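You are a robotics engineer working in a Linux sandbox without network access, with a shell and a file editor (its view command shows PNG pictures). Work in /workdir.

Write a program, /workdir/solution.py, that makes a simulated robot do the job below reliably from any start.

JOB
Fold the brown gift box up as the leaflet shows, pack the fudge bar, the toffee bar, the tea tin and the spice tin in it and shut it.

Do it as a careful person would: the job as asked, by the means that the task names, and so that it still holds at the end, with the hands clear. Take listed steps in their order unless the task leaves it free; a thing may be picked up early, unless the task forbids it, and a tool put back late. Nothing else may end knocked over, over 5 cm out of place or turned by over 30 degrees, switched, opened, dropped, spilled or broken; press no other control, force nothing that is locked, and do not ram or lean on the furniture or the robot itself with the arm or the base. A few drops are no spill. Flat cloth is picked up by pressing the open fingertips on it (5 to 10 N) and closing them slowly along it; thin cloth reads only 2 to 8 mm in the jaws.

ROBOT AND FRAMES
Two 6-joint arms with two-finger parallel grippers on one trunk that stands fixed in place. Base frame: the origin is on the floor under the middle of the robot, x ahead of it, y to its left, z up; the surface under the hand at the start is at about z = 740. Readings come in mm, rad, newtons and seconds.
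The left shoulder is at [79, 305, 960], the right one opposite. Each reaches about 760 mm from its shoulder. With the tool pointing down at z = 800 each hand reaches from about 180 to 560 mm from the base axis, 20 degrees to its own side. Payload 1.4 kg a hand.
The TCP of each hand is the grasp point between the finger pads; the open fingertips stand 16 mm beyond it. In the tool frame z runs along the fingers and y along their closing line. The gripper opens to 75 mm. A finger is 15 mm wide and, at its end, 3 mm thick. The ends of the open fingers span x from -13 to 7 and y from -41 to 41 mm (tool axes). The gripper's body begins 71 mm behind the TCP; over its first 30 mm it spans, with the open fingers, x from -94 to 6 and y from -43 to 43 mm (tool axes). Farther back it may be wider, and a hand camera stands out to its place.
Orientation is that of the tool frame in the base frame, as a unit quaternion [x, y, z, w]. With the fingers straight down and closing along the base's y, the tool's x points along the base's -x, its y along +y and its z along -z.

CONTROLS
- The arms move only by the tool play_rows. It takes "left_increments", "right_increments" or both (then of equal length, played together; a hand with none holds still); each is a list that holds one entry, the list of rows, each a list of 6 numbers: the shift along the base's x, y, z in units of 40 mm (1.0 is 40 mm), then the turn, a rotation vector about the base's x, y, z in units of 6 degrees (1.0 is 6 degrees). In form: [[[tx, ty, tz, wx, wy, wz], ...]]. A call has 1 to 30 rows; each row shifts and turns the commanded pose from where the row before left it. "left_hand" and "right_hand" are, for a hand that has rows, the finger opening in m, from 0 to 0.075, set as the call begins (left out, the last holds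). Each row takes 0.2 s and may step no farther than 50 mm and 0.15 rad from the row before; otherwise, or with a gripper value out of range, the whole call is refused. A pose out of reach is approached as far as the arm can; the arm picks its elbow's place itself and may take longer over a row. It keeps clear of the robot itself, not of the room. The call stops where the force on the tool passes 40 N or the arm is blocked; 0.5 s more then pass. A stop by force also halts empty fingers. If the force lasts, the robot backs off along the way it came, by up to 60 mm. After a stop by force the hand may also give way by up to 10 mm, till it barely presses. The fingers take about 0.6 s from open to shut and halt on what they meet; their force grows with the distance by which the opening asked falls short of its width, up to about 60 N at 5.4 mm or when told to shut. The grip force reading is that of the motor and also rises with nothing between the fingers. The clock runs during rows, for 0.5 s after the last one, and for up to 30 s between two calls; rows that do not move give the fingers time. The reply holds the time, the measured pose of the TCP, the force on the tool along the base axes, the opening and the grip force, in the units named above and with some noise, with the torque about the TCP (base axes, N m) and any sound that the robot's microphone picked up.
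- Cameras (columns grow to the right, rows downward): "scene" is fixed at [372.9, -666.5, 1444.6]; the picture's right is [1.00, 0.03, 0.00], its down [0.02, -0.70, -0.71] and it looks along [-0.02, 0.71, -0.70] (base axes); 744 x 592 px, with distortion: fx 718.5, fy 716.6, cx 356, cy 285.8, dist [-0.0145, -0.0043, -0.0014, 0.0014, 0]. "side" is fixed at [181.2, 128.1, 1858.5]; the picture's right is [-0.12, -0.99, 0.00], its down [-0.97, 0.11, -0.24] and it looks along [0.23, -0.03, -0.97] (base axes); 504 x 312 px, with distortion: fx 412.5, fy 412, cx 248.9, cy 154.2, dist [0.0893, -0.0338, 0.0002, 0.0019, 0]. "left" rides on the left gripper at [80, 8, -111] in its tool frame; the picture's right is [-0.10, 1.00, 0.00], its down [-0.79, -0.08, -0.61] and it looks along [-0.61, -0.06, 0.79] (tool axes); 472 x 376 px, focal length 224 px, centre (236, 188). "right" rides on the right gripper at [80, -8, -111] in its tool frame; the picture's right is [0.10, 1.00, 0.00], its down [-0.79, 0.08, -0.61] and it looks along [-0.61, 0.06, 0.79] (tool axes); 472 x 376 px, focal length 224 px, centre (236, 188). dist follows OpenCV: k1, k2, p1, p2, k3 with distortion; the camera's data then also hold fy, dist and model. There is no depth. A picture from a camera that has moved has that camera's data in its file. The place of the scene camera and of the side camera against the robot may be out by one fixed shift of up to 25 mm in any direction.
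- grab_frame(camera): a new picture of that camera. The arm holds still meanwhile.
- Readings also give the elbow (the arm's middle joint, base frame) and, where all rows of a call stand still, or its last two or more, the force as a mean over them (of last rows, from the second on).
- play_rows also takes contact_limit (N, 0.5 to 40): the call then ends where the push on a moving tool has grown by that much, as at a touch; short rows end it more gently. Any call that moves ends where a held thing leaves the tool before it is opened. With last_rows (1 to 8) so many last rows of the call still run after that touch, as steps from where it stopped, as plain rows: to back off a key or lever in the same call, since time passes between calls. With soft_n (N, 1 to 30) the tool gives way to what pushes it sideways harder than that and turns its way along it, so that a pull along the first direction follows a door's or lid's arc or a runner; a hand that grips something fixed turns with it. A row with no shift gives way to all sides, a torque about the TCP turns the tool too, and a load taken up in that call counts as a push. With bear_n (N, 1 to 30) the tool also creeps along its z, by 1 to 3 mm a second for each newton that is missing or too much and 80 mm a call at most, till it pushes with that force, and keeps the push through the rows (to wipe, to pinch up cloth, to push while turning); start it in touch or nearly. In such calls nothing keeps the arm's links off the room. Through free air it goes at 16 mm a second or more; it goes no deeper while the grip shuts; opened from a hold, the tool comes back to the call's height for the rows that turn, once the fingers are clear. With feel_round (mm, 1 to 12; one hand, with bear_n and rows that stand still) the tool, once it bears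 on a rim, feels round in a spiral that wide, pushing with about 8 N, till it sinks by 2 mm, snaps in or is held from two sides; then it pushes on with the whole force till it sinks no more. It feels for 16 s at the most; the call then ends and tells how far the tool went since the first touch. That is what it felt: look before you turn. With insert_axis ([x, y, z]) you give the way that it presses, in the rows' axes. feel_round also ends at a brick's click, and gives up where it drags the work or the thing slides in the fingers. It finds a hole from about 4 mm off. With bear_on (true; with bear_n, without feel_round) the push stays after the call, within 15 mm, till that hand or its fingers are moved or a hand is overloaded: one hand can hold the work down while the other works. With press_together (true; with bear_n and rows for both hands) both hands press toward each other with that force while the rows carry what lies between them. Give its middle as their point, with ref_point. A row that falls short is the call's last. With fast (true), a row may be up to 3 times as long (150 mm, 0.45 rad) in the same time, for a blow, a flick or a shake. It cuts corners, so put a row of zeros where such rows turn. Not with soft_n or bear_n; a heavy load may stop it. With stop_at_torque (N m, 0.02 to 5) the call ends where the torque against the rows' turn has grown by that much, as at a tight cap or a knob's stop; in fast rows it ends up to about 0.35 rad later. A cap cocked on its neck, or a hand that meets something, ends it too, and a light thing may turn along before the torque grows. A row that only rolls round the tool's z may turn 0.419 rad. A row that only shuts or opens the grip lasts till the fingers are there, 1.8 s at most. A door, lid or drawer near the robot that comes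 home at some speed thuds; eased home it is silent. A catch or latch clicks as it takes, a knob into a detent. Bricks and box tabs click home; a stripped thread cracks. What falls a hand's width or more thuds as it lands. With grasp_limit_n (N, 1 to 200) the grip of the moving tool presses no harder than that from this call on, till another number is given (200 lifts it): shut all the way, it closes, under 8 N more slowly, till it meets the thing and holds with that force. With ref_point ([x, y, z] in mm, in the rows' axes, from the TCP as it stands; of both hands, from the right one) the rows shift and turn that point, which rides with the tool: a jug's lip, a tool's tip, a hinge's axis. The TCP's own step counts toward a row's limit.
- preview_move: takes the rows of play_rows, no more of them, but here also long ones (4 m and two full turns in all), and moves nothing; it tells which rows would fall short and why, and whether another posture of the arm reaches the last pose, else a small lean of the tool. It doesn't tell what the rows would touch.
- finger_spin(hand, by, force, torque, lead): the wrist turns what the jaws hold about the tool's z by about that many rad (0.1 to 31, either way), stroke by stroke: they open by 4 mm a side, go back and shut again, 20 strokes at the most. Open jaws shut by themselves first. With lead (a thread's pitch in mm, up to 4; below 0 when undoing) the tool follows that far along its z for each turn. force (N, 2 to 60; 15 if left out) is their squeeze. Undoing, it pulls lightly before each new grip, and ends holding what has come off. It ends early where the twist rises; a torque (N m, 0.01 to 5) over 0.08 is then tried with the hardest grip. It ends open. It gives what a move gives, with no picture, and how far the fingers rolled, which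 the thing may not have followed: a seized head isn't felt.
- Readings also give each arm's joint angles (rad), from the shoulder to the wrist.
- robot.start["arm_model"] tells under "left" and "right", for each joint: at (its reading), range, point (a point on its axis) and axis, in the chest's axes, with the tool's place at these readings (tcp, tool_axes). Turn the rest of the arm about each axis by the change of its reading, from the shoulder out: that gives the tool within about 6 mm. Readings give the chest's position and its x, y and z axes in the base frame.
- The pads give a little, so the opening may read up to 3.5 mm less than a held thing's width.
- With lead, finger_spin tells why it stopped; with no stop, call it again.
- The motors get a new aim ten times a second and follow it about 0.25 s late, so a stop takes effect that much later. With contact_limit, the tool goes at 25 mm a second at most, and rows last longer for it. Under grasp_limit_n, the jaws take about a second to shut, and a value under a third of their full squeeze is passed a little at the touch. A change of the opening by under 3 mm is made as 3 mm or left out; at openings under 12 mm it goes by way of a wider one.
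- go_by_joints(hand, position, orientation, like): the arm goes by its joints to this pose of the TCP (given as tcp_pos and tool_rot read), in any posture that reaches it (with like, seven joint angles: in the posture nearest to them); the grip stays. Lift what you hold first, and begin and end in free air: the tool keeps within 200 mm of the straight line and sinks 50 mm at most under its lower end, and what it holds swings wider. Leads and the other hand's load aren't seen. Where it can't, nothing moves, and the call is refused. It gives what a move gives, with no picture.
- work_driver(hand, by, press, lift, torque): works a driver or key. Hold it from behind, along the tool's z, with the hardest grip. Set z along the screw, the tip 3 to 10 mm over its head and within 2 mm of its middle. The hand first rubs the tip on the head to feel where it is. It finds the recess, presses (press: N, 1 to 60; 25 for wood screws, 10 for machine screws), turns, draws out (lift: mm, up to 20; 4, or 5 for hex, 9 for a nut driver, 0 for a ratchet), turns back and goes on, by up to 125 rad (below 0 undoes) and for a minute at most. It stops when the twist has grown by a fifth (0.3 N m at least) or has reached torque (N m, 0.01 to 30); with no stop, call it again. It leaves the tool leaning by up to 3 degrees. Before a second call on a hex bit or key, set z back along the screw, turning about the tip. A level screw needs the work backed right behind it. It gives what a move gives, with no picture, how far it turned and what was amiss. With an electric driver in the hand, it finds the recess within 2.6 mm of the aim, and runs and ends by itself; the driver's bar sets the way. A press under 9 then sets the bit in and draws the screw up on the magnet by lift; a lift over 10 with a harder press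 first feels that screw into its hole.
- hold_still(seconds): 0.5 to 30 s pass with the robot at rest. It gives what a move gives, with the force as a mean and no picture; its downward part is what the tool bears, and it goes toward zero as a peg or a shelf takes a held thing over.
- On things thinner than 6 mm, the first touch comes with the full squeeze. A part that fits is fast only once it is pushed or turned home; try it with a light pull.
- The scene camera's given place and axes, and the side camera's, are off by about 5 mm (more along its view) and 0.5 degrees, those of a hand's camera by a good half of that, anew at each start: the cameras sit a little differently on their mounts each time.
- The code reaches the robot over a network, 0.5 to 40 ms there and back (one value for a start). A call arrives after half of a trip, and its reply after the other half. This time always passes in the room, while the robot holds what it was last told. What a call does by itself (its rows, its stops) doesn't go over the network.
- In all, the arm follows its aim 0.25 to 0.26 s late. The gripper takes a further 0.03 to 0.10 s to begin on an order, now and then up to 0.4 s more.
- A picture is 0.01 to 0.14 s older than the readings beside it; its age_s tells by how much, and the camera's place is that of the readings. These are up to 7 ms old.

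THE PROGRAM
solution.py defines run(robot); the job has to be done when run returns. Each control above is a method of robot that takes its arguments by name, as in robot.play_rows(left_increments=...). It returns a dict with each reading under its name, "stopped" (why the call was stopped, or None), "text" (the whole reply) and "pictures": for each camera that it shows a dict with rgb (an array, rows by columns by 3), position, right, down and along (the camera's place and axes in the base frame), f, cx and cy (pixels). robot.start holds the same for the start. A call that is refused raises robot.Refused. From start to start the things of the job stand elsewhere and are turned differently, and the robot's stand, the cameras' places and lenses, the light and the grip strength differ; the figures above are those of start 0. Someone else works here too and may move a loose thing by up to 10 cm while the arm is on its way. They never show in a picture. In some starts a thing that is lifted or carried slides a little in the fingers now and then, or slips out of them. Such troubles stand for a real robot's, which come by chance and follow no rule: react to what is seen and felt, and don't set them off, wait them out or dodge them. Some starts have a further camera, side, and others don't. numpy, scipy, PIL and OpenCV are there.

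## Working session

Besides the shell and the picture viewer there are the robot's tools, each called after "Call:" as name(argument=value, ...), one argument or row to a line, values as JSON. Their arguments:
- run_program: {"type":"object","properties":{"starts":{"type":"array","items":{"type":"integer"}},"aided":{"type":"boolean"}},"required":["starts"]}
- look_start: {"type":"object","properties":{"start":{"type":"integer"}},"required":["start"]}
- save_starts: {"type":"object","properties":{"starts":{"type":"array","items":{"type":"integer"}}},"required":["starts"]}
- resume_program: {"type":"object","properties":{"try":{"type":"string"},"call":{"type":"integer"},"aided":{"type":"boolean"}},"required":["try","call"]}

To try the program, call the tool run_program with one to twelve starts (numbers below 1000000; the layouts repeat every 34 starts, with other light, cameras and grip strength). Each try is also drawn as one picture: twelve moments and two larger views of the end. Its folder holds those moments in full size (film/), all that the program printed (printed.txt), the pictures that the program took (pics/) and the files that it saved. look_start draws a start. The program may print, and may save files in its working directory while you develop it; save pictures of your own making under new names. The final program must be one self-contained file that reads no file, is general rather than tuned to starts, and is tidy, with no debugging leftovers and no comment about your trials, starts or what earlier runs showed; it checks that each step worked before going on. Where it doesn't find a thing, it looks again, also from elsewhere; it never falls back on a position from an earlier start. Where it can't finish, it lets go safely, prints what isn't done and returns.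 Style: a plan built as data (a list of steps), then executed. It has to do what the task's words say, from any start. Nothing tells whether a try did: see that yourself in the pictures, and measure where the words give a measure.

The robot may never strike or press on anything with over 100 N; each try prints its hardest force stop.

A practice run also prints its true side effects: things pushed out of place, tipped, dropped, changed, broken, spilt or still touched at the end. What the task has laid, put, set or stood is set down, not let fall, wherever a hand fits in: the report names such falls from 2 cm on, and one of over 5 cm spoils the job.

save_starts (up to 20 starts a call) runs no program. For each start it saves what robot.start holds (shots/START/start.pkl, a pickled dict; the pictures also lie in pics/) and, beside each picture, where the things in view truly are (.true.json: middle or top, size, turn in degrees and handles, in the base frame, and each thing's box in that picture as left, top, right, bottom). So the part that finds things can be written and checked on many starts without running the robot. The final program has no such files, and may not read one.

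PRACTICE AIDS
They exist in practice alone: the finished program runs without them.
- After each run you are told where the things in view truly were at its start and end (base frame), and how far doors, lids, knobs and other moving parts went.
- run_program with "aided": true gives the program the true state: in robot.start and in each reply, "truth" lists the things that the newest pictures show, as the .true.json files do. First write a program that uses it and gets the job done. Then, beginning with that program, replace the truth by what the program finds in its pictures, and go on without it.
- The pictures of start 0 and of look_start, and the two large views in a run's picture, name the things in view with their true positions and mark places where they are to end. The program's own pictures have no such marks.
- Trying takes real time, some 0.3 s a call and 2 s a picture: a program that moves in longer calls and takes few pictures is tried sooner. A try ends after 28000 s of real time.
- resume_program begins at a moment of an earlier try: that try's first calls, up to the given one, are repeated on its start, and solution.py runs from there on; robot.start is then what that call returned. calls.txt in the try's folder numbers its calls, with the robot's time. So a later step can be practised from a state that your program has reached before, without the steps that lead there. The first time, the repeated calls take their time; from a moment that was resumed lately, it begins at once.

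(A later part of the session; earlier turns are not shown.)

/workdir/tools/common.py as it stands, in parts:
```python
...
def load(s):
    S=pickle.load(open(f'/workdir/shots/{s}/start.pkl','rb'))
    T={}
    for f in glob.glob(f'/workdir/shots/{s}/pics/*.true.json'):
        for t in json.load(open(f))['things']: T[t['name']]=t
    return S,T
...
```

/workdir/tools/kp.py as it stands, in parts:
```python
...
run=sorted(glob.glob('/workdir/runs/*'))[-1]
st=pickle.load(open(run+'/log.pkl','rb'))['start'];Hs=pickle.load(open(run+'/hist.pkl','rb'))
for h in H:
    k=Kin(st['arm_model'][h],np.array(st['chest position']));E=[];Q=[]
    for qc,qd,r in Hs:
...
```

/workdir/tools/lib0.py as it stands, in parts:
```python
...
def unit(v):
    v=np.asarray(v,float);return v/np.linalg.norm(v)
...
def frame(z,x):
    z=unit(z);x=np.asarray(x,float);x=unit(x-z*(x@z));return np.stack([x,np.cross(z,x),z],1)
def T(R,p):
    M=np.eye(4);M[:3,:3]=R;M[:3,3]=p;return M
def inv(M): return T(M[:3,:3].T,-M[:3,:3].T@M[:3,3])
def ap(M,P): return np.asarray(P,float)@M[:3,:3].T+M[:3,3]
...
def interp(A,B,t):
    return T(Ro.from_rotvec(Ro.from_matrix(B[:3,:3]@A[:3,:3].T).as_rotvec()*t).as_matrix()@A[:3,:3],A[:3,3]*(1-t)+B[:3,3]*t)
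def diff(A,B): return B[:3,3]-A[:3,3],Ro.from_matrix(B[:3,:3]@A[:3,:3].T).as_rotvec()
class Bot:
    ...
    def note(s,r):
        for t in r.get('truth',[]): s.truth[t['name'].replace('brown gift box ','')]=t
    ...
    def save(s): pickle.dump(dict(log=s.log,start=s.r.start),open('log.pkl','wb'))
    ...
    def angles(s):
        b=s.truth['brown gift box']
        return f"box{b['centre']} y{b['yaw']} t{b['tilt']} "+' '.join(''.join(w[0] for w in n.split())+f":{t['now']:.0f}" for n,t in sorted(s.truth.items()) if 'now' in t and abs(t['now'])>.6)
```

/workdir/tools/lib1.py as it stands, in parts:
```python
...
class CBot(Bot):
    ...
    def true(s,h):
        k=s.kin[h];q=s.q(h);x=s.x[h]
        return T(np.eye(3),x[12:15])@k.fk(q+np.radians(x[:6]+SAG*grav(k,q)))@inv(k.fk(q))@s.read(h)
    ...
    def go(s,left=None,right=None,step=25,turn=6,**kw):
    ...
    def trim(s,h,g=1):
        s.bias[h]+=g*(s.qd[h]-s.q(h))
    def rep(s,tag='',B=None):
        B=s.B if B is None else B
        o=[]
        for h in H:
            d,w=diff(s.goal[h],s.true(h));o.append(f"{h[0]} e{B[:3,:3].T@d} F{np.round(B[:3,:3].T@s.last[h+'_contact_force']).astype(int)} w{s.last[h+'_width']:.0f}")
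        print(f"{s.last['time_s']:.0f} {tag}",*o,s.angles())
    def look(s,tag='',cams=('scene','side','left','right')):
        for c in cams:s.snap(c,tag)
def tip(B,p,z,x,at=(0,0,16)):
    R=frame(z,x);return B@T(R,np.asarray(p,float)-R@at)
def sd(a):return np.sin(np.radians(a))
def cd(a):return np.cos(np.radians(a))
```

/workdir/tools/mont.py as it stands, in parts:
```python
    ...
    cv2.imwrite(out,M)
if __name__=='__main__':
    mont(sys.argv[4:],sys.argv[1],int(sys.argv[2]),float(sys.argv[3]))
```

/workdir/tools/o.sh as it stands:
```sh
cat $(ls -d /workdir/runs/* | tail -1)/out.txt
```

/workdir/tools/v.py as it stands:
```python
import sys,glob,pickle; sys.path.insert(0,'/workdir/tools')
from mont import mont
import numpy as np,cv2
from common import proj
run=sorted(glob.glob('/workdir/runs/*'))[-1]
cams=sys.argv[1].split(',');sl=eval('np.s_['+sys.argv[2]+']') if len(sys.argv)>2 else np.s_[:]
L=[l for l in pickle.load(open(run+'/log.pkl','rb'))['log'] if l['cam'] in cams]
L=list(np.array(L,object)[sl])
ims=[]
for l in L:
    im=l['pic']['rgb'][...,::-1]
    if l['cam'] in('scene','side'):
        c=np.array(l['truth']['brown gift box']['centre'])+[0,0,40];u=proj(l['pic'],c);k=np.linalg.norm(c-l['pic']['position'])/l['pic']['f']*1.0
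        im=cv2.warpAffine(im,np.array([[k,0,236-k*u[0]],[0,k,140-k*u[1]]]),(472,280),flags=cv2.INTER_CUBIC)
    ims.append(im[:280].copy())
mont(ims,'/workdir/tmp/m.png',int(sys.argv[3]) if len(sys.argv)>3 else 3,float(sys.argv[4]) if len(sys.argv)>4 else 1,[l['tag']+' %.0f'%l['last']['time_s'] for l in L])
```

Call:
run_program(
  starts=[32],
  aided=true,
)

```text
start 32: the program ran to its end; ended at 14 s after 11 calls; force stops 0; side effects: giftbox is still touched; picture: runs/008_start32/film.png
truly, at the start (base frame, mm): brown gift box middle [392.0, 22.0, 741.0], turned 170.0 degrees; fudge bar middle [337.0, 372.0, 751.0], turned -130.0 degrees; brown gift box inside top [392.0, 20.0, 743.0], turned 170.0 degrees; toffee bar middle [591.0, -284.0, 751.0], turned 40.0 degrees; tea tin middle [390.0, 271.0, 751.0], turned 16.0 degrees; spice tin middle [385.0, -361.0, 751.0], turned 137.0 degrees; brown gift box right front ear middle [302.0, 144.0, 741.0], turned to -0.0 degrees (shut 90.0, open 0.0); brown gift box right side middle [284.0, 41.0, 741.0], turned to -0.0 degrees (shut 90.0, open 0.0); brown gift box front wall middle [410.0, 125.0, 741.0], turned to -0.0 degrees (shut 90.0, open 0.0); brown gift box wall top middle [415.0, 154.0, 741.0], turned to -0.0 degrees (shut 90.0, open 0.0); brown gift box inner wall middle [420.0, 182.0, 741.0], turned to -0.0 degrees (shut 90.0, open 0.0); brown gift box right lid wing middle [259.0, -165.0, 741.0], turned to 0.0 degrees (shut 90.0, open 0.0); brown gift box lid middle [357.0, -179.0, 741.0], turned to 0.0 degrees (shut 90.0, open 0.0); brown gift box right back ear middle [266.0, -62.0, 741.0], turned to 0.0 degrees (shut 90.0, open 0.0); brown gift box back wall middle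 [374.0, -81.0, 741.0], turned to -0.0 degrees (shut 90.0, open 0.0); brown gift box lid flap middle [341.0, -273.0, 741.0], turned to 0.0 degrees (shut 90.0, open 0.0)
truly, at the end (base frame, mm): brown gift box middle [401.0, 20.0, 741.0], turned 168.0 degrees; fudge bar middle [337.0, 372.0, 751.0], turned -130.0 degrees; brown gift box inside top [401.0, 18.0, 743.0], turned 168.0 degrees; toffee bar middle [591.0, -284.0, 751.0], turned 40.0 degrees; tea tin middle [390.0, 271.0, 751.0], turned 16.0 degrees; spice tin middle [385.0, -361.0, 751.0], turned 137.0 degrees; brown gift box right side middle [294.0, 42.0, 742.0], turned to 0.0 degrees (shut 90.0, open 0.0); brown gift box back wall middle [380.0, -83.0, 741.0], turned to 0.0 degrees (shut 90.0, open 0.0); brown gift box left side middle [509.0, -2.0, 742.0], turned to 0.0 degrees (shut 90.0, open 0.0); brown gift box right back ear middle [273.0, -60.0, 742.0], turned to 0.0 degrees (shut 90.0, open 0.0); brown gift box right front ear middle [315.0, 145.0, 742.0], turned to 0.0 degrees (shut 90.0, open 0.0); brown gift box front wall middle [422.0, 122.0, 742.0], turned to 0.0 degrees (shut 90.0, open 0.0); brown gift box left back ear middle [487.0, -104.0, 742.0], turned to 0.0 degrees (shut 90.0, open 0.0); brown gift box wall top middle [428.0, 151.0, 742.0], turned to -0.0 degrees (shut 90.0, open 0.0); brown gift box left front ear middle [529.0, 101.0, 742.0], turned to 0.0 degrees (shut 90.0, open 0.0); brown gift box lid middle [360.0, -180.0, 741.0], turned to -0.0 degrees (shut 90.0, open 0.0)
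truly, parts that move: brown gift box right front ear turns from 90 (shut) to 0 (open) degrees: -0 at the start, -0 to -0 on the way, 0 at the end; brown gift box right side turns from 90 (shut) to 0 (open) degrees: -0 at the start, -0 to 0.1 on the way, 0 at the end; brown gift box front wall turns from 90 (shut) to 0 (open) degrees: -0 at the start, -0 to -0 on the way, 0 at the end; brown gift box wall top turns from 90 (shut) to 0 (open) degrees: -0 at the start, -0 to -0 on the way, -0 at the end; brown gift box inner wall turns from 90 (shut) to 0 (open) degrees: -0 at the start, -0 to -0 on the way, -0 at the end; brown gift box right lid wing turns from 90 (shut) to 0 (open) degrees: 0 at the start, 0 to 0 on the way, 0 at the end; brown gift box lid turns from 90 (shut) to 0 (open) degrees: 0 at the start, 0 to 0 on the way, -0 at the end; brown gift box right back ear turns from 90 (shut) to 0 (open) degrees: 0 at the start, 0 to 0 on the way, 0 at the end
```

```bash
cd /workdir; tools/o.sh
```

```text
7 near l e[-0.4 -1.6  0.3] F[0 0 3] w0 r e[ 1.   0.1 -0.7] F[0 1 1] w0 box[392.0, 22.0, 741.0] y170.0 t0 
9 down l e[0.  0.3 1.6] F[1 0 4] w0 r e[ 0.4 -0.3  1.5] F[0 1 2] w0 box[392.0, 22.0, 741.0] y170.0 t0 
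10 press l e[-0.1  0.2  1.6] F[ 0 -1  2] w0 r e[ 1.3  2.3 -3.6] F[ 1  4 19] w0 box[392.0, 22.0, 741.0] y170.0 t0 
11 pre l e[-9.4 -3.1  2.5] F[ 9 -1  1] w0 r e[-2.6  2.8 -3.8] F[ 1  4 18] w0 box[398.0, 20.0, 741.0] y169.0 t0 
13 up l e[-52.2   9.5  21.9] F[ 0  0 -1] w0 r e[-4.8  3.3 -3.8] F[-1  3 17] w0 box[401.0, 20.0, 741.0] y168.0 t0 
14 up l e[-20.    4.    9.5] F[ 3 -2 -1] w0 r e[-4.8  3.3 -3.8] F[ 1  3 18] w0 box[401.0, 20.0, 741.0] y168.0 t0 
```

```bash
cd /workdir; cat >> tools/lib1.py <<'E'
def tbox(b,z=742):
    t=b.last.get('truth',[]);D={x['name'].replace('brown gift box ',''):x for x in t}
    from common import PIV
    A=[(0,0)];Q=[b.truth['brown gift box']['centre'][:2]]
    for n,p in PIV.items():
        if n in D and D[n]['pivot'][2]<743: A.append(p);Q.append(D[n]['pivot'][:2])
    if len(A)<4: return T(rot([0,0,1],b.truth['brown gift box']['yaw']),[*Q[0],z])
    A=np.array(A,float);Q=np.array(Q,float);a=A-A.mean(0);q=Q-Q.mean(0)
    R=rot([0,0,1],np.degrees(np.arctan2((a[:,0]*q[:,1]-a[:,1]*q[:,0]).sum(),(a*q).sum())))
    return T(R,[*(Q.mean(0)-R[:2,:2]@A.mean(0)),z])
E
cat > solution.py <<'E'
import sys; sys.path.insert(0,'/workdir/tools')
from lib1 import *
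def run(robot):
    b=CBot(robot,'/workdir/runs/004_start32/cal.pkl')
    b.B=B0=tbox(b)
    hold=lambda z:tip(B0,[-30,10,z],[-.1,-.8,-1],[1,.4,0])
    sc=lambda X,Z,t=6:tip(b.B,[X,0,Z],[-sd(t),0,-cd(t)],[0,-1,0],(-1,37.5*SG,16))
    SG=np.sign(frame([0,0,-1],[0,-1,0])[0,1])
    b.go(sc(138,60),hold(60),rg=0)
    b.go(sc(138,15),hold(15),step=10);b.trim('left');b.trim('right');b.look(cams=['scene'])
    b.go(right=hold(2),step=3)
    b.F['right']=np.array([0,0,-18.]);b.go(right=hold(2))
    def push(f,z=0):b.F['left']=b.B[:3,:3]@[-f,0,z];b.F['right']=b.B[:3,:3]@[f*.6,0,-18]
    def rp(tag):
        print(tag,ap(inv(b.B)@b.true('left'),[-1,37.5*SG,16]),np.round(b.B[:3,:3].T@b.last['left_contact_force']),b.truth['right side']['now'],end=' | ')
    for t,f,stp in [(4,6,3),(4,10,3),(4,10,10),(12,10,3),(25,10,3),(25,10,10),(40,10,5),(4,15,5)]:
        b.B=tbox(b);print('\n',t,f,stp,end=' ')
        b.go([sc(139,20,t),sc(139,8,t)],step=10);b.go(sc(139,-1,t),step=3);rp('dn')
        push(f,-f*.3);b.go(sc(134,-1,t),hold(2),step=4);b.B=tbox(b);rp('pre')
        push(f);b.go(sc(134,10,t),step=stp);rp('up')
        if b.truth['right side']['now']>3:b.note(robot.hold_still(seconds=3));rp('3s')
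        push(0);b.go(sc(145,20,t),hold(2),step=30);rp('rel')
    b.save()
E
```

```text
(no output)
```

Call:
run_program(
  starts=[32],
  aided=true,
)

```text
start 32: the program ran to its end; ended at 55 s after 46 calls; force stops 0; side effects: giftbox is still touched; picture: runs/009_start32/film.png
truly, at the start (base frame, mm): brown gift box middle [392.0, 22.0, 741.0], turned 170.0 degrees; fudge bar middle [337.0, 372.0, 751.0], turned -130.0 degrees; brown gift box inside top [392.0, 20.0, 743.0], turned 170.0 degrees; toffee bar middle [591.0, -284.0, 751.0], turned 40.0 degrees; tea tin middle [390.0, 271.0, 751.0], turned 16.0 degrees; spice tin middle [385.0, -361.0, 751.0], turned 137.0 degrees; brown gift box right front ear middle [302.0, 144.0, 741.0], turned to -0.0 degrees (shut 90.0, open 0.0); brown gift box right side middle [284.0, 41.0, 741.0], turned to -0.0 degrees (shut 90.0, open 0.0); brown gift box front wall middle [410.0, 125.0, 741.0], turned to -0.0 degrees (shut 90.0, open 0.0); brown gift box wall top middle [415.0, 154.0, 741.0], turned to -0.0 degrees (shut 90.0, open 0.0); brown gift box inner wall middle [420.0, 182.0, 741.0], turned to -0.0 degrees (shut 90.0, open 0.0); brown gift box right lid wing middle [259.0, -165.0, 741.0], turned to 0.0 degrees (shut 90.0, open 0.0); brown gift box lid middle [357.0, -179.0, 741.0], turned to 0.0 degrees (shut 90.0, open 0.0); brown gift box right back ear middle [266.0, -62.0, 741.0], turned to 0.0 degrees (shut 90.0, open 0.0); brown gift box back wall middle [374.0, -81.0, 741.0], turned to -0.0 degrees (shut 90.0, open 0.0); brown gift box lid flap middle [341.0, -273.0, 741.0], turned to 0.0 degrees (shut 90.0, open 0.0)
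truly, at the end (base frame, mm): brown gift box middle [393.0, 22.0, 741.0], turned 170.0 degrees; fudge bar middle [337.0, 372.0, 751.0], turned -130.0 degrees; brown gift box inside top [392.0, 20.0, 743.0], turned 170.0 degrees; toffee bar middle [591.0, -284.0, 751.0], turned 40.0 degrees; tea tin middle [390.0, 271.0, 751.0], turned 16.0 degrees; spice tin middle [385.0, -361.0, 751.0], turned 137.0 degrees; brown gift box left side middle [501.0, 3.0, 742.0], turned to 0.0 degrees (shut 90.0, open 0.0); brown gift box right side middle [284.0, 41.0, 742.0], turned to 0.8 degrees (shut 90.0, open 0.0); brown gift box back wall middle [374.0, -81.0, 741.0], turned to 0.0 degrees (shut 90.0, open 0.0); brown gift box left back ear middle [482.0, -100.0, 742.0], turned to 0.0 degrees (shut 90.0, open 0.0); brown gift box front wall middle [411.0, 125.0, 742.0], turned to 0.0 degrees (shut 90.0, open 0.0); brown gift box right front ear middle [303.0, 144.0, 742.0], turned to 0.0 degrees (shut 90.0, open 0.0); brown gift box right back ear middle [267.0, -62.0, 742.0], turned to 0.0 degrees (shut 90.0, open 0.0); brown gift box left front ear middle [519.0, 106.0, 742.0], turned to 0.0 degrees (shut 90.0, open 0.0); brown gift box wall top middle [416.0, 154.0, 742.0], turned to -0.0 degrees (shut 90.0, open 0.0); brown gift box inner wall middle [421.0, 182.0, 742.0], turned to -0.0 degrees (shut 90.0, open 0.0)
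truly, parts that move: brown gift box right front ear turns from 90 (shut) to 0 (open) degrees: -0 at the start, -0 to -0 on the way, 0 at the end; brown gift box right side turns from 90 (shut) to 0 (open) degrees: -0 at the start, -0 to 10.6 on the way, 0.8 at the end; brown gift box front wall turns from 90 (shut) to 0 (open) degrees: -0 at the start, -0 to -0 on the way, 0 at the end; brown gift box wall top turns from 90 (shut) to 0 (open) degrees: -0 at the start, -0 to -0 on the way, -0 at the end; brown gift box inner wall turns from 90 (shut) to 0 (open) degrees: -0 at the start, -0 to -0 on the way, -0 at the end; brown gift box right lid wing turns from 90 (shut) to 0 (open) degrees: 0 at the start, 0 to 0 on the way, 0 at the end; brown gift box lid turns from 90 (shut) to 0 (open) degrees: 0 at the start, 0 to 0 on the way, 0 at the end; brown gift box right back ear turns from 90 (shut) to 0 (open) degrees: 0 at the start, 0 to 0 on the way, 0 at the end
```

```bash
cd /workdir; tools/o.sh
```

```text
 4 6 3 dn [139.3   0.6  -0.7] [1. 0. 4.] 0.0 |    ! ['left hand out of reach, approached as far as the arm can: row 1 (row 1: the arm would meet the other arm; short by 6.0 mm and 0.017 rad)']
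pre [132.   -1.2  -0.1] [ 6. -3.  2.] -0.0 | up [121.6   3.6  11.2] [ 1.  1. -2.] 0.5 | rel [154.   -1.5  19.6] [-3.  3. -2.] 0.5 | 
 4 10 3 dn [146.2  -0.3  -0.3] [0. 0. 6.] 0.5 |    ! ['left hand out of reach, approached as far as the arm can: row 2 (row 2: the arm would meet the other arm; short by 15.0 mm and 0.052 rad)', 'right hand out of reach, approached as far as the arm can: row 2 (row 2: the arm would meet the other arm; short by 9.0 mm and 0.035 rad)']
pre [132.2  -1.9  -0.2] [ 6. -1.  3.] 0.4 | up [131.   -1.9  10. ] [ 3.  1. -4.] 10.6 | 3s [131.   -1.9  10. ] [ 3.  1. -4.] -0.0 | rel [170.8  -3.8  17.9] [-1.  1. -0.] -0.0 | 
 4 10 10 dn [167.1  -5.9   1.8] [ 4. -2.  8.] -0.0 | pre [132.6   1.   -0.1] [ 5. -1.  3.] -0.0 | up [114.1   7.4  19.3] [-2.  3. -2.] 0.5 | rel [173.7  -2.7  15.2] [-4.  2. -2.] 0.5 | 
 12 10 3 dn [167.7  -2.8   0.2] [ 2. -2.  8.] 0.5 | pre [132.7  -0.    1.3] [ 4. -2.  1.] -0.0 | up [115.9   6.1  20.7] [ 2. -1. -2.] 0.8 | rel [168.2  -3.8  16.7] [-4.  3. -2.] 0.8 | 
 25 10 3    ! ["left hand out of reach, approached as far as the arm can: row 1 (row 1: the arm would meet the robot's body; short by 4.0 mm and 0.07 rad)"]
dn [168.8  -2.   14.8] [ 0. -1.  0.] 0.8 | pre [134.3   5.8  21.7] [ 3. -2.  0.] 0.8 | up [126.    9.6  43.8] [ 0. -1. -2.] 0.8 |    ! ["left hand out of reach, approached as far as the arm can: row 2 (row 2: the arm would meet the robot's body; short by 7.0 mm and 0.017 rad)"]
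rel [166.7  -0.1  41.6] [-3.  2. -0.] 0.8 | 
 25 10 10 dn [161.7   1.4  17.9] [ 1. -1.  2.] 0.8 | pre [125.9   7.5  25.2] [ 2. -1.  1.] 0.8 | up [118.7  11.7  45.2] [ 0. -0. -3.] 0.8 | rel [165.6   1.4  39.8] [-4.  5. -1.] 0.8 | 
 40 10 5    ! ["left hand out of reach, approached as far as the arm can: row 1 (row 1: the arm would meet the robot's body; short by 4.0 mm and 0.087 rad)"]
   ! ["left hand out of reach, approached as far as the arm can: row 1 (row 1: the arm would meet the robot's body; short by 3.0 mm and 0.0 rad)"]
dn [167.8  -0.4  40.1] [-2.  2. -1.] 0.8 | pre [145.    7.3  47.6] [ 2. -2. -1.] 0.8 | up [137.8  11.5  71.6] [-2.  2. -2.] 0.8 | rel [169.9   3.9  67.5] [-2.  5. -1.] 0.8 | 
 4 15 5    ! ['left hand out of reach, approached as far as the arm can: row 5 (row 5: the arm would meet the other arm; short by 3.0 mm and 0.07 rad)']
   ! ['left hand out of reach, approached as far as the arm can: row 3 (row 3: the arm would meet the other arm; short by 3.0 mm and 0.0 rad)']
dn [159.8   5.6  70.5] [ 2. -1.  2.] 0.8 |    ! ['left hand out of reach, approached as far as the arm can: row 1 (row 1: the arm would meet the other arm; short by 32.0 mm and 0.105 rad)', 'right hand out of reach, approached as far as the arm can: row 1 (row 1: the arm would meet the other arm; short by 18.0 mm and 0.07 rad)', 'stops so far: 1', 'stopped in row 1 (left hand): the arm was blocked (arm near the other arm); the commanded pose is now the measured one']
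   STOP stopped in row 1 (left hand): the arm was blocked (arm near the other arm); the commanded pose is now the measured one
pre [159.1   6.   71.2] [-0.  0.  1.] 0.8 |    ! ['left hand out of reach, approached as far as the arm can: row 1 (row 1: the arm would meet the other arm; short by 10.0 mm and 0.052 rad)', 'stops so far: 1']
up [150.    7.2  64.8] [-2.  2. -1.] 0.8 |    ! ["left hand out of reach, approached as far as the arm can: row 3 (row 3: the arm would meet the robot's body; short by 21.0 mm and 0.07 rad)", 'stops so far: 1']
rel [214.4  -1.5  58.5] [-1. -0.  1.] 0.8 | 
```

```bash
cd /workdir
cat > solution.py <<'E'
import sys; sys.path.insert(0,'/workdir/tools')
from lib1 import *
def run(robot):
    b=CBot(robot,'/workdir/runs/004_start32/cal.pkl')
    b.B=B0=tbox(b)
    hold=lambda z:tip(B0,[-20,55,z],[-.1,-1,-1],[0,1,0])
    Y=-20
    sc=lambda X,Z,t=6,w=37.5:tip(b.B,[X,Y,Z],[-sd(t),0,-cd(t)],[0,-1,0],(-1,w*SG,16))
    SG=np.sign(frame([0,0,-1],[0,-1,0])[0,1])
    b.go(sc(138,60),hold(60),rg=0)
    b.go(sc(138,15),hold(15),step=10);b.trim('left');b.trim('right');b.look(cams=['scene'])
    b.go(right=hold(5),step=3)
    b.F['right']=np.array([0,0,-22.]);b.go(right=hold(5));b.rep()
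    def push(f,z=0):b.F['left']=b.B[:3,:3]@[-f,0,z];b.F['right']=b.B[:3,:3]@[f*.4,0,-22]
    def rp(tag):
        print(tag,ap(inv(b.B)@b.true('left'),[-1,b.last['left_width']/2*SG,16]),np.round(b.B[:3,:3].T@b.last['left_contact_force']),b.angles())
    for t,f,stp,Y in [(6,10,3,0),(10,10,4,20),(4,10,4,30),(15,12,3,30)]:
        b.B=tbox(b);print(t,f,stp)
        b.go([sc(139,20,t),sc(139,8,t)],step=10);b.go(sc(139,-1,t),step=3);rp('dn')
        push(f,-f*.3);b.go(sc(134,-1,t),hold(5),step=4);b.B=tbox(b);rp('pre')
        push(f,-1);b.go([sc(84+50*cd(a),50*sd(a),t) for a in (10,20,30)],step=stp);rp('up')
        push(0);b.go(sc(84+50*cd(30),50*sd(30),t),hold(5));rp('0')
        if b.truth['right side']['now']>15:break
    b.go(sc(150,35,0,0),lg=0);rp('rel');Y=-40
    if b.truth['right side']['now']>8:
      for A in (60,90,110,130,150):
        b.go([sc(145,4,0,0)]+[sc(84+44*cd(a)+5*sd(a),max(4,44*sd(a)-5*cd(a)),0,0) for a in np.linspace(10,A,8)],step=10);rp(f'A{A}')
        b.look(cams=['scene'])
        b.go([sc(84+44*cd(a)+5*sd(a),44*sd(a),0,0) for a in np.linspace(A,45,5)]+[sc(145,25,0,0)],step=12);rp('rel')
        b.note(robot.hold_still(seconds=5));print(b.angles())
    b.save()
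E
```

```text
(no output)
```

Call:
run_program(
  starts=[32],
  aided=true,
)

```text
start 32: the program ran to its end; ended at 35 s after 26 calls; force stops 1, the hardest at 41 N; side effects: giftbox right side is still touched; picture: runs/010_start32/film.png
truly, at the start (base frame, mm): brown gift box middle [392.0, 22.0, 741.0], turned 170.0 degrees; fudge bar middle [337.0, 372.0, 751.0], turned -130.0 degrees; brown gift box inside top [392.0, 20.0, 743.0], turned 170.0 degrees; toffee bar middle [591.0, -284.0, 751.0], turned 40.0 degrees; tea tin middle [390.0, 271.0, 751.0], turned 16.0 degrees; spice tin middle [385.0, -361.0, 751.0], turned 137.0 degrees; brown gift box right front ear middle [302.0, 144.0, 741.0], turned to -0.0 degrees (shut 90.0, open 0.0); brown gift box right side middle [284.0, 41.0, 741.0], turned to -0.0 degrees (shut 90.0, open 0.0); brown gift box front wall middle [410.0, 125.0, 741.0], turned to -0.0 degrees (shut 90.0, open 0.0); brown gift box wall top middle [415.0, 154.0, 741.0], turned to -0.0 degrees (shut 90.0, open 0.0); brown gift box inner wall middle [420.0, 182.0, 741.0], turned to -0.0 degrees (shut 90.0, open 0.0); brown gift box right lid wing middle [259.0, -165.0, 741.0], turned to 0.0 degrees (shut 90.0, open 0.0); brown gift box lid middle [357.0, -179.0, 741.0], turned to 0.0 degrees (shut 90.0, open 0.0); brown gift box right back ear middle [266.0, -62.0, 741.0], turned to 0.0 degrees (shut 90.0, open 0.0); brown gift box back wall middle [374.0, -81.0, 741.0], turned to -0.0 degrees (shut 90.0, open 0.0); brown gift box lid flap middle [341.0, -273.0, 741.0], turned to 0.0 degrees (shut 90.0, open 0.0)
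truly, at the end (base frame, mm): brown gift box middle [399.0, 20.0, 742.0], turned 169.0 degrees; fudge bar middle [337.0, 372.0, 751.0], turned -130.0 degrees; brown gift box inside top [399.0, 18.0, 743.0], turned 169.0 degrees; toffee bar middle [591.0, -284.0, 751.0], turned 40.0 degrees; tea tin middle [390.0, 271.0, 751.0], turned 16.0 degrees; spice tin middle [385.0, -361.0, 751.0], turned 137.0 degrees; brown gift box right side middle [291.0, 41.0, 741.0], turned to -0.0 degrees (shut 90.0, open 0.0); brown gift box back wall middle [379.0, -83.0, 742.0], turned to 0.0 degrees (shut 90.0, open 0.0); brown gift box left back ear middle [486.0, -104.0, 742.0], turned to 0.0 degrees (shut 90.0, open 0.0); brown gift box right back ear middle [272.0, -62.0, 742.0], turned to 0.4 degrees (shut 90.0, open 0.0); brown gift box left side middle [507.0, -2.0, 742.0], turned to 0.0 degrees (shut 90.0, open 0.0); brown gift box right front ear middle [312.0, 144.0, 742.0], turned to 0.3 degrees (shut 90.0, open 0.0); brown gift box lid middle [360.0, -181.0, 742.0], turned to -0.0 degrees (shut 90.0, open 0.0); brown gift box left lid wing middle [456.0, -203.0, 742.0], turned to 0.0 degrees (shut 90.0, open 0.0); brown gift box front wall middle [419.0, 122.0, 742.0], turned to 0.0 degrees (shut 90.0, open 0.0); brown gift box left front ear middle [527.0, 101.0, 742.0], turned to 0.1 degrees (shut 90.0, open 0.0)
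truly, parts that move: brown gift box right front ear turns from 90 (shut) to 0 (open) degrees: -0 at the start, -0 to 0.3 on the way, 0.3 at the end; brown gift box right side turns from 90 (shut) to 0 (open) degrees: -0 at the start, -0 to 10.4 on the way, -0 at the end; brown gift box front wall turns from 90 (shut) to 0 (open) degrees: -0 at the start, -0 to -0 on the way, 0 at the end; brown gift box wall top turns from 90 (shut) to 0 (open) degrees: -0 at the start, -0 to -0 on the way, -0 at the end; brown gift box inner wall turns from 90 (shut) to 0 (open) degrees: -0 at the start, -0 to -0 on the way, -0 at the end; brown gift box right lid wing turns from 90 (shut) to 0 (open) degrees: 0 at the start, 0 to 0 on the way, 0 at the end; brown gift box lid turns from 90 (shut) to 0 (open) degrees: 0 at the start, 0 to 0 on the way, -0 at the end; brown gift box right back ear turns from 90 (shut) to 0 (open) degrees: 0 at the start, 0 to 0.4 on the way, 0.4 at the end
```

```bash
cd /workdir; tools/o.sh
```

```text
10  l e[ 0.3 -0.9 -0.1] F[0 0 1] w75 r e[ 4.2  4.4 -6.2] F[ 0 -1 18] w0 box[392.0, 22.0, 741.0] y170.0 t0 
6 10 3
dn [138.8   0.7  -0.1] [-1.  0.  4.] box[392.0, 22.0, 741.0] y170.0 t0 
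pre [130.9  -2.6   0.3] [ 9. -1.  4.] box[392.0, 22.0, 741.0] y170.0 t0 
up [126.3  -4.5  10.3] [ 6.  1. -5.] box[396.0, 21.0, 741.0] y169.0 t0 rs:10
0 [130.6  -0.9  13.8] [ 2. -1. -2.] box[396.0, 21.0, 741.0] y169.0 t0 
10 10 4
dn [141.6  21.4  -0.2] [ 2. -2.  9.] box[396.0, 21.0, 741.0] y169.0 t0 
   ! ['left hand out of reach, approached as far as the arm can: row 2 (row 2: the arm would meet the other arm; short by 27.0 mm and 0.087 rad)', 'right hand out of reach, approached as far as the arm can: row 2 (row 2: the arm would meet the other arm; short by 12.0 mm and 0.052 rad)']
pre [139.2  19.9   0.2] [4. 0. 8.] box[396.0, 21.0, 741.0] y169.0 t0 
   ! ['left hand out of reach, approached as far as the arm can: row 1 (row 1: the arm would meet the other arm; short by 20.0 mm and 0.035 rad)']
up [139.3  19.9   0.1] [4. 0. 9.] box[396.0, 21.0, 741.0] y169.0 t0 
0 [143.5  23.4  -0.4] [-2. -2. 12.] box[396.0, 21.0, 741.0] y169.0 t0 
4 10 4
dn [146.   22.7  -5.5] [-3. -4. 31.] box[396.0, 21.0, 741.0] y169.0 t0 
   ! ['left hand out of reach, approached as far as the arm can: row 2 (row 2: the arm would meet the other arm; short by 27.0 mm and 0.087 rad)', 'right hand out of reach, approached as far as the arm can: row 2 (row 2: the arm would meet the other arm; short by 10.0 mm and 0.035 rad)']
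pre [142.5  23.3  -2.5] [ 3. -2. 31.] box[396.0, 21.0, 741.0] y169.0 t0 
   ! ['left hand out of reach, approached as far as the arm can: row 1 (row 1: the arm would meet the other arm; short by 21.0 mm and 0.035 rad)']
up [142.5  23.3  -2.4] [ 2. -3. 30.] box[396.0, 21.0, 741.0] y169.0 t0 
0 [148.6  22.8  -6.6] [-7. -4. 35.] box[396.0, 21.0, 741.0] y169.0 t0 
15 12 3
   ! ["left hand out of reach, approached as far as the arm can: row 2 (row 2: the arm would meet the robot's body; short by 6.0 mm and 0.07 rad)", 'stops so far: 1, the hardest at 41 N', 'stopped in row 3 (left hand): the force on the tool passed its limit at 41 N (the readings are from after the stop); the commanded pose is now the measured one']
   STOP stopped in row 3 (left hand): the force on the tool passed its limit at 41 N (the readings are from after the stop); the commanded pose is now the measured one
   ! ['stops so far: 1, the hardest at 41 N']
dn [143.3  19.5   0.6] [-1.  2. 12.] box[396.0, 21.0, 742.0] y169.0 t0 
   ! ['left hand out of reach, approached as far as the arm can: row 2 (row 2: the arm would meet the other arm; short by 11.0 mm and 0.035 rad)', 'right hand out of reach, approached as far as the arm can: row 2 (row 2: the arm would meet the other arm; short by 8.0 mm and 0.035 rad)', 'stops so far: 1, the hardest at 41 N']
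pre [140.1  17.    1. ] [ 9. -2. 11.] box[396.0, 21.0, 741.0] y169.0 t0 
   ! ['left hand out of reach, approached as far as the arm can: row 1 (row 1: the arm would meet the other arm; short by 21.0 mm and 0.052 rad)', 'stops so far: 1, the hardest at 41 N']
up [140.1  17.    1. ] [ 9. -1. 11.] box[396.0, 21.0, 741.0] y169.0 t0 
   ! ['stops so far: 1, the hardest at 41 N']
0 [144.4  21.    0. ] [-1. -3. 12.] box[396.0, 21.0, 741.0] y169.0 t0 
   ! ["left hand out of reach, approached as far as the arm can: row 1 (row 1: the arm would meet the robot's body; short by 7.0 mm and 0.035 rad)", 'stops so far: 1, the hardest at 41 N']
rel [130.9  25.2   2.3] [ 3. -4. 11.] box[399.0, 20.0, 742.0] y169.0 t0 
```

```bash
cd /workdir; cat > solution.py <<'E'
import sys; sys.path.insert(0,'/workdir/tools')
from lib1 import *
import time
def run(robot):
    b=Bot(robot);sys.stdout=open('out.txt','w',buffering=1);rng=np.random.default_rng(1)
    home={h:T(frame([0,0,-1],[-1,0,0]),[330,s*230,900]) for h,s in zip(H,(1,-1))}
    for h in H:
        r=robot.go_by_joints(hand=h,position=list(home[h][:3,3]),orientation=list(Ro.from_matrix(home[h][:3,:3]).as_quat()));print(r['time_s'],r[h+'_tcp_pos'])
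    def row(A,B):
        d,w=diff(A,B);return [*map(float,d/40),*map(float,np.degrees(w)/6)]
    def samp(h,p):
        sg=1 if h=='left' else -1
        out=unit(np.r_[p[:2]-[60,sg*300],0])
        return T(rot(np.cross(out,[0,0,1]),rng.uniform(-12,60))@rot(out,rng.uniform(-45,45))@frame([0,0,-1],-out)@rot([0,0,1],rng.uniform(-112,112)),p)
    sh=lambda M,v:T(M[:3,:3],M[:3,3]+v)
    D=[];t0=time.time()
    while len(D)<700 and time.time()-t0<900:
        if len(D)%7<5:
            p=np.array([rng.uniform(340,450),rng.uniform(-60,60),790]);G={h:samp(h,p+rng.uniform(-1,1,3)*[70,0,40]) for h in H}
            v=unit([rng.uniform(-.6,.6),1,rng.uniform(-.2,.2)]);V={'left':v*130,'right':-v*130}
            S={h:sh(G[h],V[h]) for h in H};E={h:sh(G[h],-V[h]*.3) for h in H}
        else:
            h=H[rng.integers(2)];sg=1 if h=='left' else -1
            p=np.array([130,sg*rng.uniform(-30,130),rng.uniform(735,860)]);E={h:samp(h,p)};S={h:sh(E[h],[200,0,0])}
        ok=True
        for h in S:
            q=b.q(h)
            for M in [interp(home[h],S[h],t) for t in(0,.33,.66,1)]+[interp(S[h],E[h],t) for t in(.5,1)]:
                q,e=b.kin[h].ik(M,q,15)
                if e>.5 or (np.minimum(q-b.kin[h].rng[:,0],b.kin[h].rng[:,1]-q)<.05).any(): ok=False;break
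            if not ok:break
        if not ok: continue
        r=robot.preview_move(**{h+'_increments':[[row(home[h],S[h])]+[row(S[h],interp(S[h],E[h],1/29))]*29] for h in S})
        D.append((S,E,r['text']))
        if len(D)<8:print(round(time.time()-t0),r['text'][:700])
    pickle.dump(D,open('prev.pkl','wb'));b.save();print(len(D),time.time()-t0)
E
```

```text
(no output)
```

Call:
run_program(
  starts=[32],
  aided=true,
)

```text
start 32: the program ran to its end; ended at 25 s after 702 calls; force stops 0; side effects: none; picture: runs/011_start32/film.png
truly, at the start (base frame, mm): brown gift box middle [392.0, 22.0, 741.0], turned 170.0 degrees; fudge bar middle [337.0, 372.0, 751.0], turned -130.0 degrees; brown gift box inside top [392.0, 20.0, 743.0], turned 170.0 degrees; toffee bar middle [591.0, -284.0, 751.0], turned 40.0 degrees; tea tin middle [390.0, 271.0, 751.0], turned 16.0 degrees; spice tin middle [385.0, -361.0, 751.0], turned 137.0 degrees; brown gift box right front ear middle [302.0, 144.0, 741.0], turned to -0.0 degrees (shut 90.0, open 0.0); brown gift box right side middle [284.0, 41.0, 741.0], turned to -0.0 degrees (shut 90.0, open 0.0); brown gift box front wall middle [410.0, 125.0, 741.0], turned to -0.0 degrees (shut 90.0, open 0.0); brown gift box wall top middle [415.0, 154.0, 741.0], turned to -0.0 degrees (shut 90.0, open 0.0); brown gift box inner wall middle [420.0, 182.0, 741.0], turned to -0.0 degrees (shut 90.0, open 0.0); brown gift box right lid wing middle [259.0, -165.0, 741.0], turned to 0.0 degrees (shut 90.0, open 0.0); brown gift box lid middle [357.0, -179.0, 741.0], turned to 0.0 degrees (shut 90.0, open 0.0); brown gift box right back ear middle [266.0, -62.0, 741.0], turned to 0.0 degrees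 (shut 90.0, open 0.0); brown gift box back wall middle [374.0, -81.0, 741.0], turned to -0.0 degrees (shut 90.0, open 0.0); brown gift box lid flap middle [341.0, -273.0, 741.0], turned to 0.0 degrees (shut 90.0, open 0.0)
truly, at the end (base frame, mm): brown gift box middle [392.0, 22.0, 741.0], turned 170.0 degrees; fudge bar middle [337.0, 372.0, 751.0], turned -130.0 degrees; brown gift box inside top [392.0, 20.0, 743.0], turned 170.0 degrees; toffee bar middle [591.0, -284.0, 751.0], turned 40.0 degrees; tea tin middle [390.0, 271.0, 751.0], turned 16.0 degrees; spice tin middle [385.0, -361.0, 751.0], turned 137.0 degrees; brown gift box lid flap middle [341.0, -273.0, 741.0], turned to 0.0 degrees (shut 90.0, open 0.0); brown gift box lid middle [357.0, -179.0, 741.0], turned to 0.0 degrees (shut 90.0, open 0.0); brown gift box right front ear middle [302.0, 144.0, 741.0], turned to -0.0 degrees (shut 90.0, open 0.0); brown gift box inner wall middle [420.0, 182.0, 741.0], turned to -0.0 degrees (shut 90.0, open 0.0); brown gift box right lid wing middle [259.0, -165.0, 741.0], turned to 0.0 degrees (shut 90.0, open 0.0); brown gift box wall top middle [415.0, 154.0, 741.0], turned to -0.0 degrees (shut 90.0, open 0.0); brown gift box front wall middle [410.0, 125.0, 741.0], turned to -0.0 degrees (shut 90.0, open 0.0); brown gift box left lid wing middle [454.0, -199.0, 741.0], turned to 0.0 degrees (shut 90.0, open 0.0); brown gift box back wall middle [374.0, -81.0, 741.0], turned to -0.0 degrees (shut 90.0, open 0.0); brown gift box right back ear middle [266.0, -62.0, 741.0], turned to 0.0 degrees (shut 90.0, open 0.0)
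truly, parts that move: brown gift box right front ear turns from 90 (shut) to 0 (open) degrees: -0 at the start, -0 to -0 on the way, -0 at the end; brown gift box right side turns from 90 (shut) to 0 (open) degrees: -0 at the start, -0 to -0 on the way, -0 at the end; brown gift box front wall turns from 90 (shut) to 0 (open) degrees: -0 at the start, -0 to -0 on the way, -0 at the end; brown gift box wall top turns from 90 (shut) to 0 (open) degrees: -0 at the start, -0 to -0 on the way, -0 at the end; brown gift box inner wall turns from 90 (shut) to 0 (open) degrees: -0 at the start, -0 to -0 on the way, -0 at the end; brown gift box right lid wing turns from 90 (shut) to 0 (open) degrees: 0 at the start, 0 to 0 on the way, 0 at the end; brown gift box lid turns from 90 (shut) to 0 (open) degrees: 0 at the start, 0 to 0 on the way, 0 at the end; brown gift box right back ear turns from 90 (shut) to 0 (open) degrees: 0 at the start, 0 to 0 on the way, 0 at the end
```

```bash
cd /workdir; tools/o.sh
```

```text
1.0 [332.2, 228.7, 899.0]
1.9 [332.7, -228.6, 903.6]
0 every row is in reach
0 left hand would fall short: row 25 (row 25: the arm would meet the other arm; short by 6.0 mm and 0.0 rad; another posture of the arm reaches the last pose)
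1 every row is in reach
1 every row is in reach
1 left hand would fall short: row 14, 24 (row 14: the arm would meet the other arm; short by 6.0 mm and 0.0 rad; another posture of the arm reaches the last pose)
1 right hand would fall short: row 20, 21, 22, 23, 24, 25, 26, 27, 28, 29, 30 (row 20: the arm would meet the robot's body; short by 8.0 mm and 0.0 rad; no clear posture reaches the last pose from here)
1 left hand would fall short: row 19, 20, 21, 22, 23, 24, 25, 26, 27, 28, 29, 30 (row 19: the arm would meet the robot's body; short by 4.0 mm and 0.0 rad; no clear posture reaches the last pose from here)
700 136.9187638759613
```

```bash
cd /workdir; cat > tools/col1.py <<'E'
import sys,re; sys.path.insert(0,'/workdir/tools')
from lib1 import *
from scipy.spatial import cKDTree
def boxpts(lo,hi,s=6):
    g=np.stack(np.meshgrid(*[np.linspace(a,b,max(2,int((b-a)/s)+1)) for a,b in zip(lo,hi)],indexing='ij'),-1)
    m=np.ones(g.shape[:3],bool);m[1:-1,1:-1,1:-1]=False;return g[m]
def cyl(a,b,r,s=7):
    a=np.array(a,float);b=np.array(b,float);R=frame(b-a,[.3,.5,.81]);L=np.linalg.norm(b-a)
    t=np.linspace(0,2*np.pi,int(2*np.pi*r/s)+3)[:-1]
    P=[[r*np.cos(u),r*np.sin(u),z] for u in t for z in np.linspace(0,L,int(L/s)+2)]+[[k*r*np.cos(u),k*r*np.sin(u),z] for u in t[::2] for z in(0,L) for k in(.3,.65)]
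    return np.array(P)@R.T+a
def finger(w):
    P=[]
    for hh in np.arange(0,78,4):
        wd=np.interp(hh,[0,45,55,68,80],[14,60,76,100,100]);t=np.interp(hh,[0,30,45,60,80],[3,7,14,27,27])
        for x in np.linspace(6-wd,6,int(wd/5)+2):
            for y in(0,t):
                for s in(1,-1):P.append([x,s*(w/2+y),16-hh])
    return np.array(P)
def parts(k,q,h,w=75):
    M,A,P=k.fk(q,True);sg=1 if h=='left' else -1;W=ap(M,[-44,0,-166])
    return dict(finger=ap(M,finger(w)),body=ap(M,boxpts([-94,-43,-95],[6,43,-62])),motor=ap(M,cyl([-44,0,-95],[-44,0,-195],30)),cam=ap(M,[[80,8*sg,-111]]),
      j5=cyl(W-A[4]*30*0+ (P[4]-W),W+(P[4]-W)*2.4,30),j4=cyl(P[3]-A[3]*35,P[3]+A[3]*35,30),fore=cyl(P[2],P[3],30))
def first(txt,h):
    m=re.search(h+r' hand would fall short: [^(]*\(row (\d+): ([^;]*); short by ([\d.]+)',txt)
    return (int(m[1]),m[2],float(m[3])) if m else None
if __name__=='__main__':
    run='/workdir/runs/011_start32';st=pickle.load(open(run+'/log.pkl','rb'))['start'];D=pickle.load(open(run+'/prev.pkl','rb'))
    K={h:Kin(st['arm_model'][h],np.array(st['chest position'])) for h in H}
    home={h:T(frame([0,0,-1],[-1,0,0]),[330,s*230,900]) for h,s in zip(H,(1,-1))}
    HP={h:{n:cKDTree(p) for n,p in parts(K[h],K[h].ik(home[h])[0],h).items()} for h in H}
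    import collections
    R=collections.defaultdict(list);Bd=[]
    for S,E,txt in D:
        for h in S:
            f=first(txt,h)
            if not f or f[0]<3: continue
            L=np.linalg.norm(diff(S[h],E[h])[0]);M=interp(S[h],E[h],(f[0]-1)/29-f[2]/L);q=K[h].ik(M)[0];p=parts(K[h],q,h)
            if 'other' in f[1]:
                o=HP[H[1-H.index(h)]];d=min((o[n].query(p[m])[0].min(),m,n) for m in p for n in o);R[tuple(sorted(d[1:]))].append(round(d[0]))
            elif 'body' in f[1]: Bd.append(p)
    for k,v in R.items():print(k,len(v),np.percentile(v,[0,25,50,75,100]))
    from scipy.optimize import minimize
    def dist(x,p):return {n:np.hypot(np.maximum(v[:,0]-x[0],0),np.maximum(np.maximum(v[:,2]-x[2],x[1]-v[:,2]),0)).min() for n,v in p.items()}
    def cost(x):return np.mean([min(abs(min(d-(x[4] if n=='cam' else 15) for n,d in dist(x,p).items())),10) for p in Bd])
    s=minimize(cost,[120,840,890,15,30],method='Nelder-Mead',options=dict(maxfev=300));print(s.x,s.fun)
    R=collections.defaultdict(list)
    for p in Bd:
        d=dist(s.x,p);n=min(d,key=lambda n:d[n]-(s.x[4] if n=='cam' else 15));R[n].append(d[n])
    for k,v in R.items():print(k,len(v),np.percentile(v,[0,25,50,75,100]))
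E
python3 tools/col1.py
```

```text
('finger', 'finger') 65 [ 36. 122. 157. 186. 272.]
('body', 'finger') 2 [ 72.   82.2  92.5 102.8 113. ]
('cam', 'finger') 7 [130. 141. 180. 196. 262.]
('finger', 'j5') 70 [  5.   80.5 109.  140.  208. ]
('finger', 'j4') 1 [81. 81. 81. 81. 81.]
[129.4 911.9 918.2  12.6  29.8] 8.354964570061169
finger 38 [  0.   28.2  39.3  51.3 105.2]
cam 77 [  0.   25.4  35.5  82.3 116.8]
motor 30 [ 0.   1.2 15.6 41.5 85.2]
j4 32 [  0.   14.6  32.1  49.7 113.1]
body 23 [ 0.  28.8 49.  69.5 93.6]
```

```bash
cd /workdir; cat > tools/col2.py <<'E'
from col1 import *
import collections
run='/workdir/runs/011_start32';st=pickle.load(open(run+'/log.pkl','rb'))['start'];D=pickle.load(open(run+'/prev.pkl','rb'))
K={h:Kin(st['arm_model'][h],np.array(st['chest position'])) for h in H}
print(collections.Counter((len(S),*[(first(t,h) or [0,0])[1] for h in S]) for S,E,t in D))
n=0
for S,E,txt in D:
    if len(S)==2 and 'other' in txt and n<8:
        n+=1;o=[]
        for i in range(0,30,2):
            p={h:parts(K[h],K[h].ik(interp(S[h],E[h],i/29))[0],h) for h in H}
            o.append(round(cKDTree(np.vstack(list(p['left'].values()))).query(np.vstack(list(p['right'].values())))[0].min()))
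        print(o,re.findall(r'(\w+) hand would fall short: ([^(]*)',txt))
im=np.zeros((600,1200,3),np.uint8)
for S,E,txt in D:
    if len(S)==1:
        h=list(S)[0];f=first(txt,h)
        if not f or f[0]<3 or 'body' not in f[1]: continue
        M=interp(S[h],E[h],(f[0]-1)/29-f[2]/200);p=parts(K[h],K[h].ik(M)[0],h)
        for (n,v),c in zip(p.items(),[(255,255,255),(0,255,0),(255,0,0),(0,0,255),(255,255,0),(0,255,255)]):
            u=v[v[:,0].argmin()];cv2.circle(im,(int(u[0]*1.5),int((1080-u[2])*1.5)),2,c,-1);cv2.circle(im,(600+int(u[0]*1.5),int(300-u[1])),2,c,-1)
cv2.imwrite('/workdir/tmp/m.png',im)
E
cd tools; python3 col2.py
```

```text
Counter({(2, 0, 0): 310, (1, "the arm would meet the robot's body"): 198, (2, 'the arm would meet the other arm', 0): 111, (2, 0, 'the arm would meet the other arm'): 24, (2, "the arm would meet the robot's body", 0): 21, (2, 0, "the arm would meet the robot's body"): 18, (2, "the arm would meet the robot's body", 'the arm would meet the other arm'): 7, (2, 'the arm would meet the other arm', 'the arm would meet the other arm'): 6, (2, 'the arm would meet the other arm', "the arm would meet the robot's body"): 2, (1, 'the arm would meet the other arm'): 2, (2, "the arm would meet the robot's body", "the arm would meet the robot's body"): 1})
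[164, 145, 126, 109, 89, 68, 47, 30, 14, 2, 1, 1, 1, 1, 1] [('left', 'row 25 ')]
[88, 68, 50, 33, 20, 11, 3, 1, 0, 0, 1, 1, 0, 1, 1] [('left', 'row 14, 24 ')]
[113, 92, 71, 50, 29, 8, 1, 1, 1, 0, 1, 0, 0, 1, 1] [('left', 'row 21 ')]
[151, 128, 105, 81, 58, 35, 13, 1, 1, 0, 1, 1, 0, 0, 1] [('left', 'row 23 ')]
[32, 12, 1, 1, 1, 1, 0, 0, 0, 0, 1, 0, 1, 1, 1] [('right', 'row 2, 3, 4, 5, 6 ')]
[210, 187, 164, 142, 119, 97, 75, 54, 34, 11, 2, 1, 0, 1, 0] [('right', 'row 25 ')]
[115, 93, 73, 55, 38, 16, 3, 2, 0, 1, 1, 0, 1, 0, 1] [('left', 'row 13 ')]
[85, 67, 52, 35, 16, 3, 2, 1, 1, 1, 1, 1, 1, 1, 0] [('left', 'row 20 ')]
```

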